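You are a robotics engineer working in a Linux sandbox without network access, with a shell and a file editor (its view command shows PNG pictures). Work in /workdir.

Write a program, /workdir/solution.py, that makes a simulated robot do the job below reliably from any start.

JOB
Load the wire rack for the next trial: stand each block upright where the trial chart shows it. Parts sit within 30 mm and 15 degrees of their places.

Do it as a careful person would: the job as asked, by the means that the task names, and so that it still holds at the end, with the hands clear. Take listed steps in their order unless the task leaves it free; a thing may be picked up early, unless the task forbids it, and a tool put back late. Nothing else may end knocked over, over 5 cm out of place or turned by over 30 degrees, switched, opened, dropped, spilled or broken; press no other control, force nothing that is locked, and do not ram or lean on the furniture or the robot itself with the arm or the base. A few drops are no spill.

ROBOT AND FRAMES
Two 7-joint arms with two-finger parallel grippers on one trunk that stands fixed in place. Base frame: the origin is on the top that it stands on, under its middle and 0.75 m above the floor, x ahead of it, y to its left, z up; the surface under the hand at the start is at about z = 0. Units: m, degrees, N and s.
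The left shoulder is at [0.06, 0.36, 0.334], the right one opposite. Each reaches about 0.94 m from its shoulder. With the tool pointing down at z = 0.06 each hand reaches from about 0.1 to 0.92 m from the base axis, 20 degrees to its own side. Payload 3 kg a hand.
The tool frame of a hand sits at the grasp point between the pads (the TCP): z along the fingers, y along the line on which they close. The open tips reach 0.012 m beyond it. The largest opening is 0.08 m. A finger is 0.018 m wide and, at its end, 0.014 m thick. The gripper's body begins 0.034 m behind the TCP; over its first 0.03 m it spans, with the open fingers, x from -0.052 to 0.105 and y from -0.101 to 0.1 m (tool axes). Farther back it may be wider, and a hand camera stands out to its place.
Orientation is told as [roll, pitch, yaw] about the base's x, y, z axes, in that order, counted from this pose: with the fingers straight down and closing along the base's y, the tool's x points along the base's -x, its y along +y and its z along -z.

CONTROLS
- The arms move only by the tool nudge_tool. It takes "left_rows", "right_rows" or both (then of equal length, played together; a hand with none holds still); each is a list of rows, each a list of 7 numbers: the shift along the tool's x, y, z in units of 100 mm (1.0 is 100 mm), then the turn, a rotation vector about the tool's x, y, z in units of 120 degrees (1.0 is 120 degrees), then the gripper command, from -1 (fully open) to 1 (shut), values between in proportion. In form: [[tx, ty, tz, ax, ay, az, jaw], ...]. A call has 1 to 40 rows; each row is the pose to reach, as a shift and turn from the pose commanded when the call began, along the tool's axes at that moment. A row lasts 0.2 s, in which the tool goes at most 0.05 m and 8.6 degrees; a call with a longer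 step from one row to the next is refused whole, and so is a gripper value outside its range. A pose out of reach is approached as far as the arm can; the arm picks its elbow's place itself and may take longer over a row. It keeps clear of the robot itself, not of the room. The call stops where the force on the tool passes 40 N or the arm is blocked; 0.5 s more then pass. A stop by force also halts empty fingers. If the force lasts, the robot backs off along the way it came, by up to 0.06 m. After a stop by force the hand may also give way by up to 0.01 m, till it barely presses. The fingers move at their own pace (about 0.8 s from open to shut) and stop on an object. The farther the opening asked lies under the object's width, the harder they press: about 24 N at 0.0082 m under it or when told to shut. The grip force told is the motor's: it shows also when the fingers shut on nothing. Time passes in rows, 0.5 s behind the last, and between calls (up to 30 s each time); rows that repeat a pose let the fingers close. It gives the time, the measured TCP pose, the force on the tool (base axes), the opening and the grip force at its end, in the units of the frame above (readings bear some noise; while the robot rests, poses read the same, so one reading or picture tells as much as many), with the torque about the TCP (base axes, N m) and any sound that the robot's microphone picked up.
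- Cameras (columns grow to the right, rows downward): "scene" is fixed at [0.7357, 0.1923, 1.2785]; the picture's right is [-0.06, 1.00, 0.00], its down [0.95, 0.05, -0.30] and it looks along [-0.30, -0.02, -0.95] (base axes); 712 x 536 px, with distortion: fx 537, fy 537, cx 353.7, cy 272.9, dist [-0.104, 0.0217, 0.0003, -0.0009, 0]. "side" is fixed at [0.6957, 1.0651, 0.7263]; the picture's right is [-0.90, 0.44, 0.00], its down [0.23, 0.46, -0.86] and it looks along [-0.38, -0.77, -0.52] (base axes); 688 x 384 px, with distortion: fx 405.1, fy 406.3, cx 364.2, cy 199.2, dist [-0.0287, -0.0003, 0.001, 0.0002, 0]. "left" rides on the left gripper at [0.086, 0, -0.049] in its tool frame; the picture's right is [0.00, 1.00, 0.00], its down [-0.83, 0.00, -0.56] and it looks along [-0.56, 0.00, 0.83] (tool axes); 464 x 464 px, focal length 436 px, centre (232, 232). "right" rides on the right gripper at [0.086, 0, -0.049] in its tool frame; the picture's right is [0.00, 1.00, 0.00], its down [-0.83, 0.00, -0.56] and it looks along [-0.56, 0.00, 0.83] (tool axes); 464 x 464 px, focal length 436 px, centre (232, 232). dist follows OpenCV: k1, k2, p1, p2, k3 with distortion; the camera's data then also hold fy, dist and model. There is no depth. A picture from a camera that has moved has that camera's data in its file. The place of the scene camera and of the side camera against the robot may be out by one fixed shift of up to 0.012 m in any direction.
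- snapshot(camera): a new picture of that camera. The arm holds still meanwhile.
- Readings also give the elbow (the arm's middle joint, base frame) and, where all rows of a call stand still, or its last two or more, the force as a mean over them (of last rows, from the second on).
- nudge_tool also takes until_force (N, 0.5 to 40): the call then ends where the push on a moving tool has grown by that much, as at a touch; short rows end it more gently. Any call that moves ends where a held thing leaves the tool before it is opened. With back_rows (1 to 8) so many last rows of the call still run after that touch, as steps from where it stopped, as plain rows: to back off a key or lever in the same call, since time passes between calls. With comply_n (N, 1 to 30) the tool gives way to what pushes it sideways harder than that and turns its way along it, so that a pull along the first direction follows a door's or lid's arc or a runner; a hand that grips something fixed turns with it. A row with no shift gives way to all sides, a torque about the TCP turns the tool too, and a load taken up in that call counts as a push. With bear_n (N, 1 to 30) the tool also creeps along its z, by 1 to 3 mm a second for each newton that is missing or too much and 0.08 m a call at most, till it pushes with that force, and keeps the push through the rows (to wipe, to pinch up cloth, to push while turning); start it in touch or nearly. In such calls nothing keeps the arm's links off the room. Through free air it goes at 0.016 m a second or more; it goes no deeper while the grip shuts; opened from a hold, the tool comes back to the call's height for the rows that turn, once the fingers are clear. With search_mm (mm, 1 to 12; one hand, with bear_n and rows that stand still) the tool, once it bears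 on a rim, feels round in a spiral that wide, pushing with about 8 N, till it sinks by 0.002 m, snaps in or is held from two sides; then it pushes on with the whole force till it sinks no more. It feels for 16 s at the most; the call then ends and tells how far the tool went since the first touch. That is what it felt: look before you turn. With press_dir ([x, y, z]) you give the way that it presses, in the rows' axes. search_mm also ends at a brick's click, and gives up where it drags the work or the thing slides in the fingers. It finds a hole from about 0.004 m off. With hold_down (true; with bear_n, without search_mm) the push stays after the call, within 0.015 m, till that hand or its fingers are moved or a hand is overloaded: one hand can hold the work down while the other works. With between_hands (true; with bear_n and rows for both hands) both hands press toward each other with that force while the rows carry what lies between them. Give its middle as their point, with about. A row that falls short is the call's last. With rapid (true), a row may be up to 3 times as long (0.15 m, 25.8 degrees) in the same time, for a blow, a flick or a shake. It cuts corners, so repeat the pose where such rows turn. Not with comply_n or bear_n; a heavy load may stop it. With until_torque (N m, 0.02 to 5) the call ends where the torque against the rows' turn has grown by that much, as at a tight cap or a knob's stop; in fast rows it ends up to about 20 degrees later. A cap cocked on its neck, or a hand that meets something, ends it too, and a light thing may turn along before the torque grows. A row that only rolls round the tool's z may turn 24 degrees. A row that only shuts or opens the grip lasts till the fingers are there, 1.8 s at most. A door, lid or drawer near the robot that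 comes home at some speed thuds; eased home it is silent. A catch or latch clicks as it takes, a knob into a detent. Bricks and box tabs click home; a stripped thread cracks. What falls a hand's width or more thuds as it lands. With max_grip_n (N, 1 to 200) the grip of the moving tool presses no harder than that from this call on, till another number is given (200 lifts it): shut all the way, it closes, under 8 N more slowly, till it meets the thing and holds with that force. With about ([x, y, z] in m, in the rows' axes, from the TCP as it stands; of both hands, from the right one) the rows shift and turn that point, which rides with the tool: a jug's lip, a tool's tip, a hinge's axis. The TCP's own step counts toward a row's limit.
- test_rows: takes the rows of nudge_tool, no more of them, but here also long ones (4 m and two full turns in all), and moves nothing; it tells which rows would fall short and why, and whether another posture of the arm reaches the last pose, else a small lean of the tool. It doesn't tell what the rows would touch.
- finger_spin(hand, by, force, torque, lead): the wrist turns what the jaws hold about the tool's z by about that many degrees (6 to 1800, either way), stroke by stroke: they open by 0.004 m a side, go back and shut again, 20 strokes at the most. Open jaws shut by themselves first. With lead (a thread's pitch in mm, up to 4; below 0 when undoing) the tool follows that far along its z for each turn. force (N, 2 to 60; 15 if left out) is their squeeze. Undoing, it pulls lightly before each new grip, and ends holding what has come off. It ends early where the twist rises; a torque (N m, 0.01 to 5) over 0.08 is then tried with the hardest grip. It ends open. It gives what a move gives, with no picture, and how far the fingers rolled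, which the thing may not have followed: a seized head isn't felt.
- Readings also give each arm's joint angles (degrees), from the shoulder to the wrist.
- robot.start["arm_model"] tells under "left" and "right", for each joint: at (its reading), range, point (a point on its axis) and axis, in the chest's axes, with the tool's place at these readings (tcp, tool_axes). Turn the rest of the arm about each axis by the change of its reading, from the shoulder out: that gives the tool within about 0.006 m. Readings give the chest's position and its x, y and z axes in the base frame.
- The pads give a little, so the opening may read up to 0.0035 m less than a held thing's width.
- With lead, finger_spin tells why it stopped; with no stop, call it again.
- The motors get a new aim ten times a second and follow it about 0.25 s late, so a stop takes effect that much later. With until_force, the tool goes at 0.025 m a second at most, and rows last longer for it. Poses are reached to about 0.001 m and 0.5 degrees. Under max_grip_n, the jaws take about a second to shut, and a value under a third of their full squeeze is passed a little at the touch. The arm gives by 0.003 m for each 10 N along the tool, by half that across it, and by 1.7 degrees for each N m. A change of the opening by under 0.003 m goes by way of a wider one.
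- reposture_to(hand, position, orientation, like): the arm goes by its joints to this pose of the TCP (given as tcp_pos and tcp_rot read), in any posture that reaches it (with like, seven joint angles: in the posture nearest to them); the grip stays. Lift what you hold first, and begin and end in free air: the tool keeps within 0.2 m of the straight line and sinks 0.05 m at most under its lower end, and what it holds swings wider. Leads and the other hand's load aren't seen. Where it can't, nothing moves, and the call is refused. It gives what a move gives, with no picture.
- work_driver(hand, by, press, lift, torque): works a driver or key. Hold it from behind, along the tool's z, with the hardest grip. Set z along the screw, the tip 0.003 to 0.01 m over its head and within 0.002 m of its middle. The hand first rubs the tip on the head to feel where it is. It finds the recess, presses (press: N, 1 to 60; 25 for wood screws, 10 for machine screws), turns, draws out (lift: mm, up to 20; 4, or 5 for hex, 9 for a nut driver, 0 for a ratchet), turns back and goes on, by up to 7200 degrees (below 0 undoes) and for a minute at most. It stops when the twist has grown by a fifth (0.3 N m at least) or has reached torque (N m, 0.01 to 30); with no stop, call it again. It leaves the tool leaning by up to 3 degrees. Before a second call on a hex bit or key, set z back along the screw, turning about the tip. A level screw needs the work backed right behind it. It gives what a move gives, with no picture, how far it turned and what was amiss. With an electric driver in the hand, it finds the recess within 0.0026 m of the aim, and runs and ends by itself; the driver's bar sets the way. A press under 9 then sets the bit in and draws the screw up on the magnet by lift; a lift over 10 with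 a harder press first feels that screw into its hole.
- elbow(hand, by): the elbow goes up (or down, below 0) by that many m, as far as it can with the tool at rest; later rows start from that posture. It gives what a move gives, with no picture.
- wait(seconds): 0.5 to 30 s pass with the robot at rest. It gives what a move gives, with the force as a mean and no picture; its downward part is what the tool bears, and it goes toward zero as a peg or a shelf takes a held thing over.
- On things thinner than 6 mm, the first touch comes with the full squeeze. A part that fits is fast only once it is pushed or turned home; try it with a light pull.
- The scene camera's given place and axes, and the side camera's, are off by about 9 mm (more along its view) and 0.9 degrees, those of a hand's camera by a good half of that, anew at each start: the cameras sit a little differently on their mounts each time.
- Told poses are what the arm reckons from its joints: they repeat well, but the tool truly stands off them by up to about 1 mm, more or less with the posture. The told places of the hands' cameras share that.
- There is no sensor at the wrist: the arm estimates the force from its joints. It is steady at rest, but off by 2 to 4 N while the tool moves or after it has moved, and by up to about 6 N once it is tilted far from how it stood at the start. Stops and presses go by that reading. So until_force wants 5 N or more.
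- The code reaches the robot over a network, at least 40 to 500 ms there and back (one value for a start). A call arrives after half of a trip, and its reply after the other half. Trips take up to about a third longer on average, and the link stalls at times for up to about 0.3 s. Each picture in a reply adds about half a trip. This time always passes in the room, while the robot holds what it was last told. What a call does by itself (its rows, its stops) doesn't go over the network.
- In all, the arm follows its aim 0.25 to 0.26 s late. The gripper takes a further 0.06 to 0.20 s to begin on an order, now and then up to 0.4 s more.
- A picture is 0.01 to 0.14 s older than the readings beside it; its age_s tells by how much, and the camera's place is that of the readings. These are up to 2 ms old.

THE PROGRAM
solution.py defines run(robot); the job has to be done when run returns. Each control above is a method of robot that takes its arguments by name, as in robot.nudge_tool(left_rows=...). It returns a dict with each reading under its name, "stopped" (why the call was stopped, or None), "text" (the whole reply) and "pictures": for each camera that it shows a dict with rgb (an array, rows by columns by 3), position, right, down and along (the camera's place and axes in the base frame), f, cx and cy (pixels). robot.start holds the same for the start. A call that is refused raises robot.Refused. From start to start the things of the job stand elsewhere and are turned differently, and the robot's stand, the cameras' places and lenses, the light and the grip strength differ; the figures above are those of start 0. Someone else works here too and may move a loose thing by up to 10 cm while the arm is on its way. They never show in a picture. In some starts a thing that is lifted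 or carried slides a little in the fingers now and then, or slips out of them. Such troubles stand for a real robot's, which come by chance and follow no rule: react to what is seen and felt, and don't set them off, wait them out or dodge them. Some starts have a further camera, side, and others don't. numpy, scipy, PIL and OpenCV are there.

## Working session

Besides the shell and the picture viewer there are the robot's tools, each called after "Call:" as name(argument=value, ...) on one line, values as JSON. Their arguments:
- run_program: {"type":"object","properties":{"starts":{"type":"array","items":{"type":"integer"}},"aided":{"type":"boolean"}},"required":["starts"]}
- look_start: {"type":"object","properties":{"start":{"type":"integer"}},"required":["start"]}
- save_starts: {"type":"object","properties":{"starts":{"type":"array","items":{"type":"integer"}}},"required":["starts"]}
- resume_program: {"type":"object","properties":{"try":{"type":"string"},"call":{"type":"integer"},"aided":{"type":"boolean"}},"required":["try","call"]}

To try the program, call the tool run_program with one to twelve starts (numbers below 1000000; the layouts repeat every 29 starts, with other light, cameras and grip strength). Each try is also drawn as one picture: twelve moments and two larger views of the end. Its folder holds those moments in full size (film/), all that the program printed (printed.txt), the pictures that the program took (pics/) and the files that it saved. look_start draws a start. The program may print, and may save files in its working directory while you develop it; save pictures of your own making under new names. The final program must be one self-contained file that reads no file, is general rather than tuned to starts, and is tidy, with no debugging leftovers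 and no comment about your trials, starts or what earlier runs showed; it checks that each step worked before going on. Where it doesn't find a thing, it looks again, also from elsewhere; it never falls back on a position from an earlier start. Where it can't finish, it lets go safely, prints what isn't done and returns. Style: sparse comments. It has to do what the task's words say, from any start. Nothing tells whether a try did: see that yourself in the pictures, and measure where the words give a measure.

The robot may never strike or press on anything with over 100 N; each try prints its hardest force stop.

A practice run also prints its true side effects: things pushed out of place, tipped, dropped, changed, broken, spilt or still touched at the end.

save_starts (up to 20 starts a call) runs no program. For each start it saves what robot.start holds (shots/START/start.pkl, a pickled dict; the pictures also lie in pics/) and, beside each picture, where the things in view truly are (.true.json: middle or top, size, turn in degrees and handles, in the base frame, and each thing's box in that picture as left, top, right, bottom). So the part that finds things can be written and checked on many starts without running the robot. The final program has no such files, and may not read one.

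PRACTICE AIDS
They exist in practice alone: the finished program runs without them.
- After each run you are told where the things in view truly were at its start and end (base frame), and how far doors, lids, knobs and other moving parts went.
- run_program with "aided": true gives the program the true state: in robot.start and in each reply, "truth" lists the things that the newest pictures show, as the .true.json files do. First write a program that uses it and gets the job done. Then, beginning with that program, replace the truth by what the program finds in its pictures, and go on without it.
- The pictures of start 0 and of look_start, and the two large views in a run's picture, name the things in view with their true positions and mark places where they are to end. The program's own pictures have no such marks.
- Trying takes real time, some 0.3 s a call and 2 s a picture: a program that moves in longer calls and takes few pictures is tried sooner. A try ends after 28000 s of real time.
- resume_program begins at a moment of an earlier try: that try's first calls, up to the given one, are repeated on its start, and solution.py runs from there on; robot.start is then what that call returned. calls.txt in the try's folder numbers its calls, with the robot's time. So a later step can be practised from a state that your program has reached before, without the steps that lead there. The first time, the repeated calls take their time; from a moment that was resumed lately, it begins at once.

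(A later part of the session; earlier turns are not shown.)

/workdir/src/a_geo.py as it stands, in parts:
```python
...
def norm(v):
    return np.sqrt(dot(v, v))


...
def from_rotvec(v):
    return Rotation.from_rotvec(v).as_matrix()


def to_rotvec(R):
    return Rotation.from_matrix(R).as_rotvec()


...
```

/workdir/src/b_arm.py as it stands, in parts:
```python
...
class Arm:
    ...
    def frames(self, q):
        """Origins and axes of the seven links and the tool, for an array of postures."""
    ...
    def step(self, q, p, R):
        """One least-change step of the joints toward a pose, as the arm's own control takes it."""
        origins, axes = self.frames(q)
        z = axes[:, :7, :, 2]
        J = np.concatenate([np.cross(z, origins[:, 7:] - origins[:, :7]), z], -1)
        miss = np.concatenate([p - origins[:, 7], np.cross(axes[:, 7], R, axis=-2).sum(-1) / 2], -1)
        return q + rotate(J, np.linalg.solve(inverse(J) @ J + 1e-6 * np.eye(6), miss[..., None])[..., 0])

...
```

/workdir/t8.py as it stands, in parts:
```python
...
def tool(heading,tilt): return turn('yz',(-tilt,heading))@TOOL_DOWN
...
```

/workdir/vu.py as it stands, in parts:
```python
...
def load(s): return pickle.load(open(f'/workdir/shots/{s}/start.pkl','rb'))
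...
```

```bash
cd /workdir && cat > t9.py <<'EOF'
from t8 import *
np.set_printoptions(precision=0)
A=arms['left']
def jac(q):
    o,a=A.frames(q); z=a[:7,:,2]; return np.concatenate([np.cross(z,o[7]-o[:7]),z],-1).T
def track(q,p1,R1,n=30):
    p0,R0=A.tool(q); rv=to_rotvec(R1@R0.T); q=q[None]
    for t in np.arange(1,n+1)/n:
        for _ in range(2): q=A.step(q,p0+(p1-p0)*t,from_rotvec(rv*t)@R0)
    return q[0]
LOG=[]
for s in (0,11,5,1):
    LOG+=pickle.load(open(f'runs/007_start{s}/log.pkl','rb'))
if __name__=='__main__':
  for kind,arg,q0,q1,dt,st,text in LOG:
    if kind=='nudge':
        qp=track(q0,*A.tool(q1)); e=np.degrees(q1-qp)
        if norm(e)>2.5 or st: print('N',arg[1],round(dt,1),np.degrees(q0),np.degrees(q1-q0),'err',e,st, round(norm(A.tool(q1)[0]-arg[0][0]),4))
  for kind,arg,q0,q1,dt,st,text in LOG:
    if kind=='elbow':
        z=[A.frames(q)[0][3,2] for q in(q0,q1)]; print('E',arg,round(z[1]-z[0],4),round(dt,1),np.degrees(q0),np.degrees(q1-q0),st,round(norm(A.tool(q1)[0]-A.tool(q0)[0]),4))
    if kind=='repost':
        print('R',round(dt,1),np.degrees(q0),np.degrees(arg),'err',np.degrees(q1-arg),st)
EOF
python t9.py
```

```text
N 2 1.4 [ 37. -18. -29. -71.  26. 192. 134.] [-5.  3.  0.  5. -8. -6.  5.] err [ 2. -0. -2. -1. -6.  0.  5.] None 0.001
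N 1 1.4 [ 44.  -9. -36. -54.  21. 183. 115.] [ 28.  -5. -11.  -4.  -1.   8. -19.] err [ 0.  0.  0.  0.  2. -0. -2.] None 0.0003
N 1 1.5 [ 86. -15. -54. -50.   8. 176. 113.] [-24.  -7.  20. -18. -12.  11.  15.] err [ 1. -0. -2.  0. -6. -0.  6.] None 0.0003
N 1 1.3 [  23.  -36.   -8. -100.    7.  204.  136.] [-8. -5.  4. -8.  3.  3.  3.] err [-1.  0. -0. -0. -2. -0.  3.] None 0.001
N 3 1.6 [  50.  -42.   -7. -111.   32.  183.  153.] [16.  1. -7.  1.  2. -3.  3.] err [ 1. -0. -1. -0. -3.  0.  3.] None 0.0007
N 7 2.6 [159. -14. -92. -65.  10.  34.  53.] [-39.   1.  29.  -9.   4.  35.  20.] err [-18. -28.  49.  -3. -27.  11.  19.] None 0.0015
N 2 1.5 [131.  -9. -78. -70.  26.  63.  64.] [12. -4. -8.  2.  1. -1. -1.] err [ 0. -2.  2. -0. -2.  1.  1.] None 0.0008
N 2 1.7 [151. -42. -37. -90.   0.  80. 104.] [-2. -1. -1. -2.  6.  5. -4.] err [-3.  2.  0.  0.  3. -0. -2.] None 0.0005
N 2 1.4 [149. -43. -38. -92.   6.  85. 100.] [-3. -1. -0. -3.  6.  6. -4.] err [-4.  2.  0.  0.  3. -1. -2.] None 0.0002
N 2 1.3 [147. -44. -38. -96.  11.  91.  96.] [-2. -1. -1. -3.  6.  5. -5.] err [-4.  2.  1.  0.  3. -1. -2.] None 0.0007
N 2 1.3 [145. -45. -39. -98.  18.  96.  91.] [-1. -0. -1. -2.  7.  4. -5.] err [-4.  2.  1.  0.  3. -1. -2.] None 0.0007
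N 2 1.6 [ 143.  -45.  -40. -100.   25.  100.   85.] [ 0. -1. -1. -3.  5.  5. -4.] err [-1.  1.  0.  0.  1. -1. -1.] None 0.0006
N 2 1.5 [ 72. -14. -27. -62.  35.  56. 132.] [ 4. -0. -7. -5. 11. -4.  2.] err [ 3. -1. -2. -0. -1.  1.  1.] None 0.0006
N 1 1.0 [-147.   10.  133.  -76.  -10.  156.   51.] [ 7.  0. -5.  5. -6. -8.  2.] err [ 8.  1. -6.  0. -4. -0.  2.] None 0.0011
N 5 2.2 [-150.   -9.  117.  -43.    8.  120.   39.] [ 35.  25. -10. -13. -19.  30. -26.] err [ 14.   9.  -0.  -0. -25.   0.  11.] None 0.0006
E 0.03 0.0277 1.9 [ -19.  -62.  -21. -135.   42.   71.  -26.] [-22.   6.   8.   2.   7. -13. -11.] None 0.0004
E -0.03 -0.0267 1.7 [ -41.  -56.  -13. -133.   49.   58.  -37.] [22. -6. -8. -2. -7. 13. 11.] None 0.0008
E -0.01 -0.0051 1.4 [ -20.  -62.  -20. -135.   42.   71.  -26.] [ 3. -1. -1. -0. -1.  2.  2.] None 0.0001
E 0.004 0.0 1.2 [ -16.  -63.  -21. -135.   41.   72.  -24.] [0. 0. 0. 0. 0. 0. 0.] None 0.0
E 0.03 0.0 1.2 [ 18. -28.  -8. -94. 156. 135.  99.] [ 0.  0.  0.  0.  0. -0. -0.] None 0.0004
E -0.03 -0.0246 2.3 [ 18. -28.  -8. -94. 156. 135.  99.] [ 50. -10. -24.   4.  -8.  12. -26.] None 0.0012
E -0.01 -0.0078 1.4 [ 68. -38. -31. -90. 149. 147.  72.] [ 7. -3. -2.  1. -1.  3. -5.] None 0.0015
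E 0.004 0.0 1.3 [ 76. -41. -33. -89. 148. 149.  68.] [0. 0. 0. 0. 0. 0. 0.] None 0.0
R 2.4 [120. -34. -93. -45.  98. 121.  89.] [128. -54. -53. -47.  47. 138.  93.] err [-0.  0. -1.  0.  0. -0.  0.] None
R 1.1 [128. -54. -54. -47.  48. 137.  94.] [128. -54. -53. -47.  47. 138.  93.] err [ 0.  0. -1.  0.  0. -1.  0.] None
E 0.03 0.0251 1.9 [113. -47. -42. -57.  57. 150. 107.] [-16.  12. -15.   2.  33. -13.  -5.] None 0.0013
E -0.03 -0.0262 1.8 [ 97. -34. -57. -55.  89. 137. 102.] [ 16. -13.  16.  -2. -33.  13.   5.] None 0.001
E -0.01 -0.0062 1.5 [113. -47. -41. -57.  56. 150. 107.] [ 4. -3.  3. -1. -8.  3.  3.] None 0.0006
E 0.004 0.0 1.3 [117. -50. -38. -58.  48. 153. 110.] [ 0.  0.  0.  0.  0. -0.  0.] None 0.0004
R 2.4 [ 78. -31. -35. -70.  51. 209.  91.] [ 43. -23. -32. -82.  21. 201. 149.] err [ 6. -1. -1.  1.  5.  1. -9.] None
R 1.3 [ 49. -24. -33. -80.  26. 202. 140.] [ 43. -23. -32. -82.  21. 201. 149.] err [ 6. -1. -1.  1.  5.  1. -9.] None
E 0.03 0.0145 2.3 [116. -34. -56. -68. -15. 204.  81.] [ -7.  15. -28.  10. -22.   4.  56.] None 0.0011
E -0.03 -0.0237 2.9 [109. -19. -83. -58. -37. 208. 138.] [ 14. -21.  38. -11.  37.  -5. -86.] None 0.0012
E -0.01 -0.007 1.7 [123. -40. -46. -70.  -0. 203.  51.] [  8.  -4.  10.   1.  16.   1. -31.] None 0.0016
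E 0.004 0.0002 1.2 [131. -45. -36. -68.  16. 204.  20.] [ 0.  0. -0.  0.  0.  0.  0.] None 0.0013
R 2.1 [ 58.  -7. -41. -45.  47. 171.  92.] [ 89. -16. -56. -50.   3. 176. 116.] err [-3.  1.  1. -0.  5. -0. -3.] None
R 1.3 [ 86. -15. -54. -50.   8. 176. 113.] [ 89. -16. -56. -50.   3. 176. 116.] err [-3.  1.  2. -0.  5. -0. -3.] None
E 0.03 0.0049 1.6 [  66.  -41.  -14. -110.   34.  180.  156.] [ -9.   2.   5.   3.  20.  -4. -15.] None 0.0016
E -0.03 -0.0248 3.0 [  56.  -39.   -8. -107.   55.  176.  141.] [-83.  -8.  29.   2.  55. -46.  -9.] None 0.0004
E -0.01 -0.0083 1.4 [ -26.  -47.   21. -105.  110.  130.  132.] [-7. -2.  1. -0.  4. -5.  2.] None 0.0006
E 0.004 0.0 1.3 [ -34.  -50.   22. -106.  114.  125.  134.] [0. 0. 0. 0. 0. 0. 0.] None 0.0
E 0.03 0.0 1.2 [ 23. -12. -18. -82.  57.  31.  81.] [-0. -0.  0. -0.  0.  0. -0.] None 0.0006
E -0.03 -0.029 2.4 [ 22. -12. -18. -82.  57.  32.  81.] [ 62. -19. -34.  -4. -17.  18.  18.] None 0.0009
E -0.01 -0.0052 1.3 [ 84. -31. -52. -87.  41.  49.  98.] [ 3. -2. -0. -0. -2.  2.  2.] None 0.001
E 0.004 0.0 1.3 [ 87. -34. -53. -87.  39.  51. 100.] [0. 0. 0. 0. 0. 0. 0.] None 0.0
E 0.03 0.0056 1.6 [157. -20. -90. -65.  28.  60.  62.] [  3.   6. -10.   1.   6.  -3.  -4.] None 0.0009
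E -0.03 -0.026 1.7 [ 160.  -14. -100.  -64.   34.   58.   58.] [  1. -18.  23.  -2. -20.   7.  13.] None 0.0008
E -0.01 -0.005 1.3 [160. -32. -77. -65.  14.  64.  71.] [ 1. -2.  2. -0. -3.  1.  2.] None 0.0009
E 0.004 0.0 1.3 [161. -35. -74. -66.  11.  65.  73.] [0. 0. 0. 0. 0. 0. 0.] None 0.0004
E 0.03 0.0154 1.8 [133. -34. -33. -90.  12.  79.  94.] [-23.   7.  10.   1.  12.  -4.  -9.] None 0.0007
E -0.03 -0.0262 1.9 [110. -28. -23. -89.  23.  75.  85.] [ 34. -11. -13.  -1. -18.   4.  15.] None 0.0008
E -0.01 -0.0101 1.3 [144. -38. -36. -90.   5.  80. 100.] [ 7. -3. -1. -0. -5.  0.  4.] None 0.0004
E 0.004 0.0 1.3 [151. -42. -37. -90.   0.  80. 104.] [ 0.  0.  0.  0.  0.  0. -0.] None 0.0
R 1.9 [ 144.  -46.  -40. -103.   30.  105.   81.] [ 122.  -35.  -34. -101.   48.   95.   71.] err [-3.  1.  1.  0.  1. -1. -1.] None
R 1.2 [ 119.  -34.  -33. -101.   49.   94.   70.] [ 122.  -35.  -34. -101.   48.   95.   71.] err [-2.  1.  1.  0.  1. -1. -1.] None
E 0.03 0.0259 1.7 [  52.  -64.   36. -155.   29.  203.  122.] [  7.   6.   1.   4.  20.   5. -22.] None 0.0009
E -0.03 -0.0259 1.6 [  59.  -58.   37. -151.   49.  207.   99.] [ -8.  -6.  -1.  -4. -21.  -5.  23.] None 0.0007
E -0.01 -0.0055 1.4 [  52.  -64.   36. -155.   28.  203.  122.] [-2. -1. -1. -1. -7. -1.  7.] None 0.0002
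E 0.004 0.0001 1.2 [  50.  -66.   35. -155.   20.  202.  129.] [ 0.  0. -0.  0.  0.  0.  0.] None 0.0006
R 2.2 [ 34. -27.  16. -73.   2.  86. 123.] [ 73. -24.  -2. -72. -18.  84. 135.] err [-5. -0.  2. -0.  2.  1. -1.] None
R 1.2 [ 68. -25.   0. -73. -16.  85. 133.] [ 73. -24.  -2. -72. -18.  84. 135.] err [-5. -0.  2. -0.  2.  1. -1.] None
E 0.03 0.0 1.2 [ 75.  -2. -68. -93. 135.  34. 165.] [0. 0. 0. 0. 0. 0. 0.] None 0.0
E -0.03 -0.0246 1.9 [ 75.  -2. -68. -93. 135.  34. 165.] [ 30. -23. -11.   3. -32.  18. -11.] None 0.001
E -0.01 -0.0057 1.3 [105. -25. -79. -90. 104.  52. 154.] [ 1. -3.  2.  0. -3.  3. -1.] None 0.0008
E 0.004 0.0 1.3 [106. -28. -78. -90. 100.  54. 153.] [0. 0. 0. 0. 0. 0. 0.] None 0.0
E 0.03 0.0001 1.0 [ 18. -10. -32. -62.  86.  51.  -1.] [ 0. -0.  0. -0. -0.  0. -0.] None 0.0014
E -0.03 -0.0264 2.3 [ 18. -10. -32. -62.  86.  51.  -1.] [ 63. -22. -18.  -2. -41.  22.   9.] None 0.0017
E -0.01 -0.008 1.1 [ 80. -32. -50. -64.  45.  73.   8.] [ 6. -4.  2. -1. -7.  3.  3.] None 0.0016
E 0.004 0.0 1.1 [ 86. -36. -48. -65.  38.  76.  11.] [-0.  0.  0.  0.  0.  0.  0.] None 0.0007
E 0.03 0.0 1.0 [-44.   1.  18. -58.  46. 103.  20.] [0. 0. 0. 0. 0. 0. 0.] None 0.0004
E -0.03 -0.0247 3.3 [-44.   1.  18. -58.  46. 103.  20.] [-50.  28.  92.  -2. -53.   8.  19.] None 0.0009
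E -0.01 -0.0088 1.2 [-94.  29. 110. -60.  -7. 111.  39.] [ 4.  5.  4.  0. -9. -1.  4.] None 0.0004
E 0.004 0.0 1.1 [-90.  34. 114. -60. -16. 110.  43.] [ 0.  0.  0.  0.  0.  0. -0.] None 0.0
R 1.6 [-121.   20.  116.  -79.  -35.  160.   66.] [-151.   10.  135.  -81.   -1.  164.   46.] err [ 6.  1. -5. -0. -4.  0.  2.] None
R 1.0 [-145.   11.  131.  -81.   -6.  164.   48.] [-151.   10.  135.  -81.   -1.  164.   46.] err [ 6.  1. -5. -0. -4.  0.  2.] None
E 0.03 0.0054 1.4 [-114.   16.  106.  -56.  -11.  151.   13.] [-10.  -7.  -0.  -0.  20.   0.  -9.] None 0.001
E -0.03 -0.0256 2.0 [-124.    8.  106.  -56.    9.  151.    4.] [ 27.  22.  10.   3. -61.  -8.  24.] None 0.0012
E -0.01 -0.0038 1.2 [-98.  31. 116. -53. -52. 143.  28.] [ 3.  2.  2.  0. -6. -2.  1.] None 0.0013
E 0.004 0.0 1.0 [-95.  33. 119. -53. -58. 141.  30.] [ 0.  0.  0.  0.  0.  0. -0.] None 0.0
E 0.03 0.0242 2.7 [-95.  33. 119. -53. -58. 141.  30.] [-20. -17. -12.  -4.  47.  10. -17.] None 0.0004
E -0.03 -0.0249 1.9 [-115.   16.  107.  -57.  -11.  151.   13.] [ 20.  18.  12.   4. -48. -10.  17.] None 0.0009
E -0.01 -0.0057 1.1 [-95.  34. 119. -53. -59. 141.  30.] [ 4.  3.  4.  1. -9. -3.  2.] None 0.0013
E 0.004 0.0 1.0 [-91.  37. 123. -52. -68. 138.  31.] [ 0.  0.  0.  0.  0.  0. -0.] None 0.0001
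E 0.03 0.0255 2.6 [-91.  37. 123. -52. -68. 138.  31.] [-19. -17. -15.  -4.  44.  12. -13.] None 0.0003
E -0.03 -0.024 1.8 [-110.   20.  109.  -56.  -23.  150.   18.] [ 18.  16.  13.   4. -42. -11.  13.] None 0.0004
E -0.01 -0.0049 1.2 [-92.  36. 122. -52. -65. 139.  31.] [ 3.  3.  4.  0. -8. -3.  1.] None 0.001
E 0.004 0.0 1.0 [-89.  39. 126. -52. -73. 136.  32.] [0. 0. 0. 0. 0. 0. 0.] None 0.0001
```

```bash
cd /workdir && cat > t10.py <<'EOF'
from t9 import *
rows=[]
for kind,arg,q0,q1,dt,st,text in LOG:
    if kind!='nudge': continue
    qp=track(q0,*A.tool(q1)); e=np.degrees(q1-qp); qm=(q0+q1)/2
    n=np.linalg.svd(jac(q1))[2][-1]
    m=np.degrees(np.minimum(qm-A.low,A.high-qm)); j=m.argmin(); away=1 if qm[j]-A.low[j]<A.high[j]-qm[j] else -1
    n=n*np.sign(n[j]*away)
    rows.append((j,m[j],f'j{j+1} m0 {np.degrees(min(q0[j]-A.low[j],A.high[j]-q0[j])):.0f} m1 {np.degrees(min(q1[j]-A.low[j],A.high[j]-q1[j])):.0f} rows {arg[1]} dt {dt:.1f} nj {abs(n[j]):.2f} null {e@n:.1f} |dq| {np.degrees(norm(q1-q0)):.0f}'))
for r in sorted(rows):
    if r[1]<24: print(r[2])
far=[float(r[2].split('null ')[1].split()[0]) for r in rows if r[1]>=24]; print(len(far),np.percentile(np.abs(far),[50,90,100])*10)
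EOF
python t10.py
```

```text
j1 m0 3 m1 14 rows 1 dt 1.4 nj 0.38 null 0.8 |dq| 20
j1 m0 12 m1 7 rows 2 dt 1.3 nj 0.03 null 0.1 |dq| 7
j1 m0 16 m1 9 rows 2 dt 1.3 nj 0.38 null -1.2 |dq| 14
j1 m0 19 m1 9 rows 2 dt 1.4 nj 0.21 null -0.2 |dq| 24
j1 m0 13 m1 15 rows 2 dt 1.7 nj 0.66 null 5.1 |dq| 9
j1 m0 15 m1 17 rows 2 dt 1.4 nj 0.64 null 5.8 |dq| 10
j1 m0 21 m1 12 rows 2 dt 1.4 nj 0.01 null 0.0 |dq| 10
j1 m0 14 m1 21 rows 1 dt 1.1 nj 0.48 null 0.7 |dq| 17
j1 m0 19 m1 17 rows 1 dt 1.1 nj 0.68 null 0.5 |dq| 11
j1 m0 32 m1 5 rows 2 dt 1.3 nj 0.11 null -1.7 |dq| 33
j1 m0 17 m1 19 rows 2 dt 1.3 nj 0.62 null 5.7 |dq| 10
j1 m0 22 m1 16 rows 2 dt 1.5 nj 0.42 null 0.8 |dq| 13
j1 m0 24 m1 14 rows 1 dt 1.1 nj 0.44 null 2.3 |dq| 31
j1 m0 9 m1 31 rows 6 dt 2.4 nj 0.74 null 0.3 |dq| 55
j1 m0 19 m1 21 rows 2 dt 1.3 nj 0.60 null 6.0 |dq| 10
j1 m0 21 m1 20 rows 2 dt 1.6 nj 0.58 null 2.6 |dq| 9
j1 m0 17 m1 24 rows 1 dt 1.0 nj 0.70 null 10.5 |dq| 14
j1 m0 26 m1 19 rows 2 dt 1.4 nj 0.25 null 0.1 |dq| 18
j1 m0 24 m1 24 rows 1 dt 0.9 nj 0.74 null 0.5 |dq| 11
j5 m0 19 m1 8 rows 3 dt 1.8 nj 0.13 null 0.5 |dq| 23
j5 m0 16 m1 31 rows 2 dt 1.9 nj 0.25 null 1.8 |dq| 18
j6 m0 4 m1 6 rows 2 dt 1.3 nj 0.00 null -0.5 |dq| 42
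j6 m0 9 m1 6 rows 1 dt 1.3 nj 0.03 null 3.5 |dq| 14
j6 m0 12 m1 4 rows 3 dt 1.5 nj 0.19 null 0.3 |dq| 14
j6 m0 5 m1 12 rows 2 dt 1.2 nj 0.03 null 0.1 |dq| 11
j6 m0 12 m1 5 rows 3 dt 1.2 nj 0.01 null -0.0 |dq| 25
j6 m0 8 m1 11 rows 2 dt 1.5 nj 0.02 null -0.1 |dq| 28
j6 m0 11 m1 9 rows 1 dt 1.1 nj 0.03 null 0.5 |dq| 19
j6 m0 6 m1 14 rows 3 dt 1.8 nj 0.02 null -1.3 |dq| 13
j6 m0 6 m1 14 rows 2 dt 1.2 nj 0.01 null -0.3 |dq| 21
j6 m0 15 m1 7 rows 3 dt 1.6 nj 0.18 null 0.2 |dq| 24
j6 m0 14 m1 9 rows 1 dt 1.2 nj 0.02 null -0.2 |dq| 16
j6 m0 20 m1 4 rows 2 dt 1.2 nj 0.04 null 0.2 |dq| 28
j6 m0 7 m1 18 rows 4 dt 2.0 nj 0.19 null 0.2 |dq| 22
j6 m0 15 m1 11 rows 1 dt 1.2 nj 0.00 null 0.7 |dq| 22
j6 m0 18 m1 8 rows 3 dt 1.5 nj 0.03 null 0.4 |dq| 13
j6 m0 11 m1 16 rows 2 dt 1.7 nj 0.01 null -0.6 |dq| 13
j6 m0 11 m1 16 rows 2 dt 1.4 nj 0.04 null -0.0 |dq| 24
j6 m0 21 m1 10 rows 2 dt 1.4 nj 0.08 null -0.6 |dq| 23
j6 m0 12 m1 19 rows 2 dt 1.0 nj 0.07 null 0.1 |dq| 11
j6 m0 22 m1 12 rows 3 dt 1.6 nj 0.09 null -0.5 |dq| 15
j6 m0 24 m1 9 rows 2 dt 1.5 nj 0.16 null -1.4 |dq| 49
j6 m0 20 m1 14 rows 1 dt 1.3 nj 0.00 null -0.1 |dq| 21
j6 m0 14 m1 20 rows 3 dt 1.6 nj 0.00 null 1.2 |dq| 12
j6 m0 32 m1 4 rows 4 dt 1.5 nj 0.06 null 0.7 |dq| 40
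j6 m0 21 m1 15 rows 1 dt 1.2 nj 0.00 null -1.7 |dq| 25
j6 m0 24 m1 12 rows 3 dt 1.2 nj 0.03 null 0.1 |dq| 20
j6 m0 16 m1 21 rows 2 dt 1.6 nj 0.02 null 0.8 |dq| 8
j6 m0 16 m1 21 rows 2 dt 1.4 nj 0.07 null -0.4 |dq| 17
j6 m0 24 m1 15 rows 3 dt 1.6 nj 0.14 null 0.3 |dq| 19
j6 m0 14 m1 25 rows 2 dt 1.1 nj 0.04 null -0.3 |dq| 13
j6 m0 26 m1 20 rows 1 dt 1.2 nj 0.00 null 0.2 |dq| 25
j6 m0 20 m1 26 rows 3 dt 1.6 nj 0.03 null 1.3 |dq| 13
j6 m0 18 m1 29 rows 4 dt 1.8 nj 0.22 null 0.3 |dq| 18
j6 m0 21 m1 26 rows 2 dt 1.3 nj 0.11 null -0.3 |dq| 16
j6 m0 21 m1 27 rows 2 dt 1.4 nj 0.03 null -8.2 |dq| 14
j6 m0 29 m1 18 rows 3 dt 1.6 nj 0.00 null 0.3 |dq| 16
j6 m0 19 m1 29 rows 2 dt 1.0 nj 0.09 null 0.3 |dq| 11
100 [  6.  18. 315.]
```

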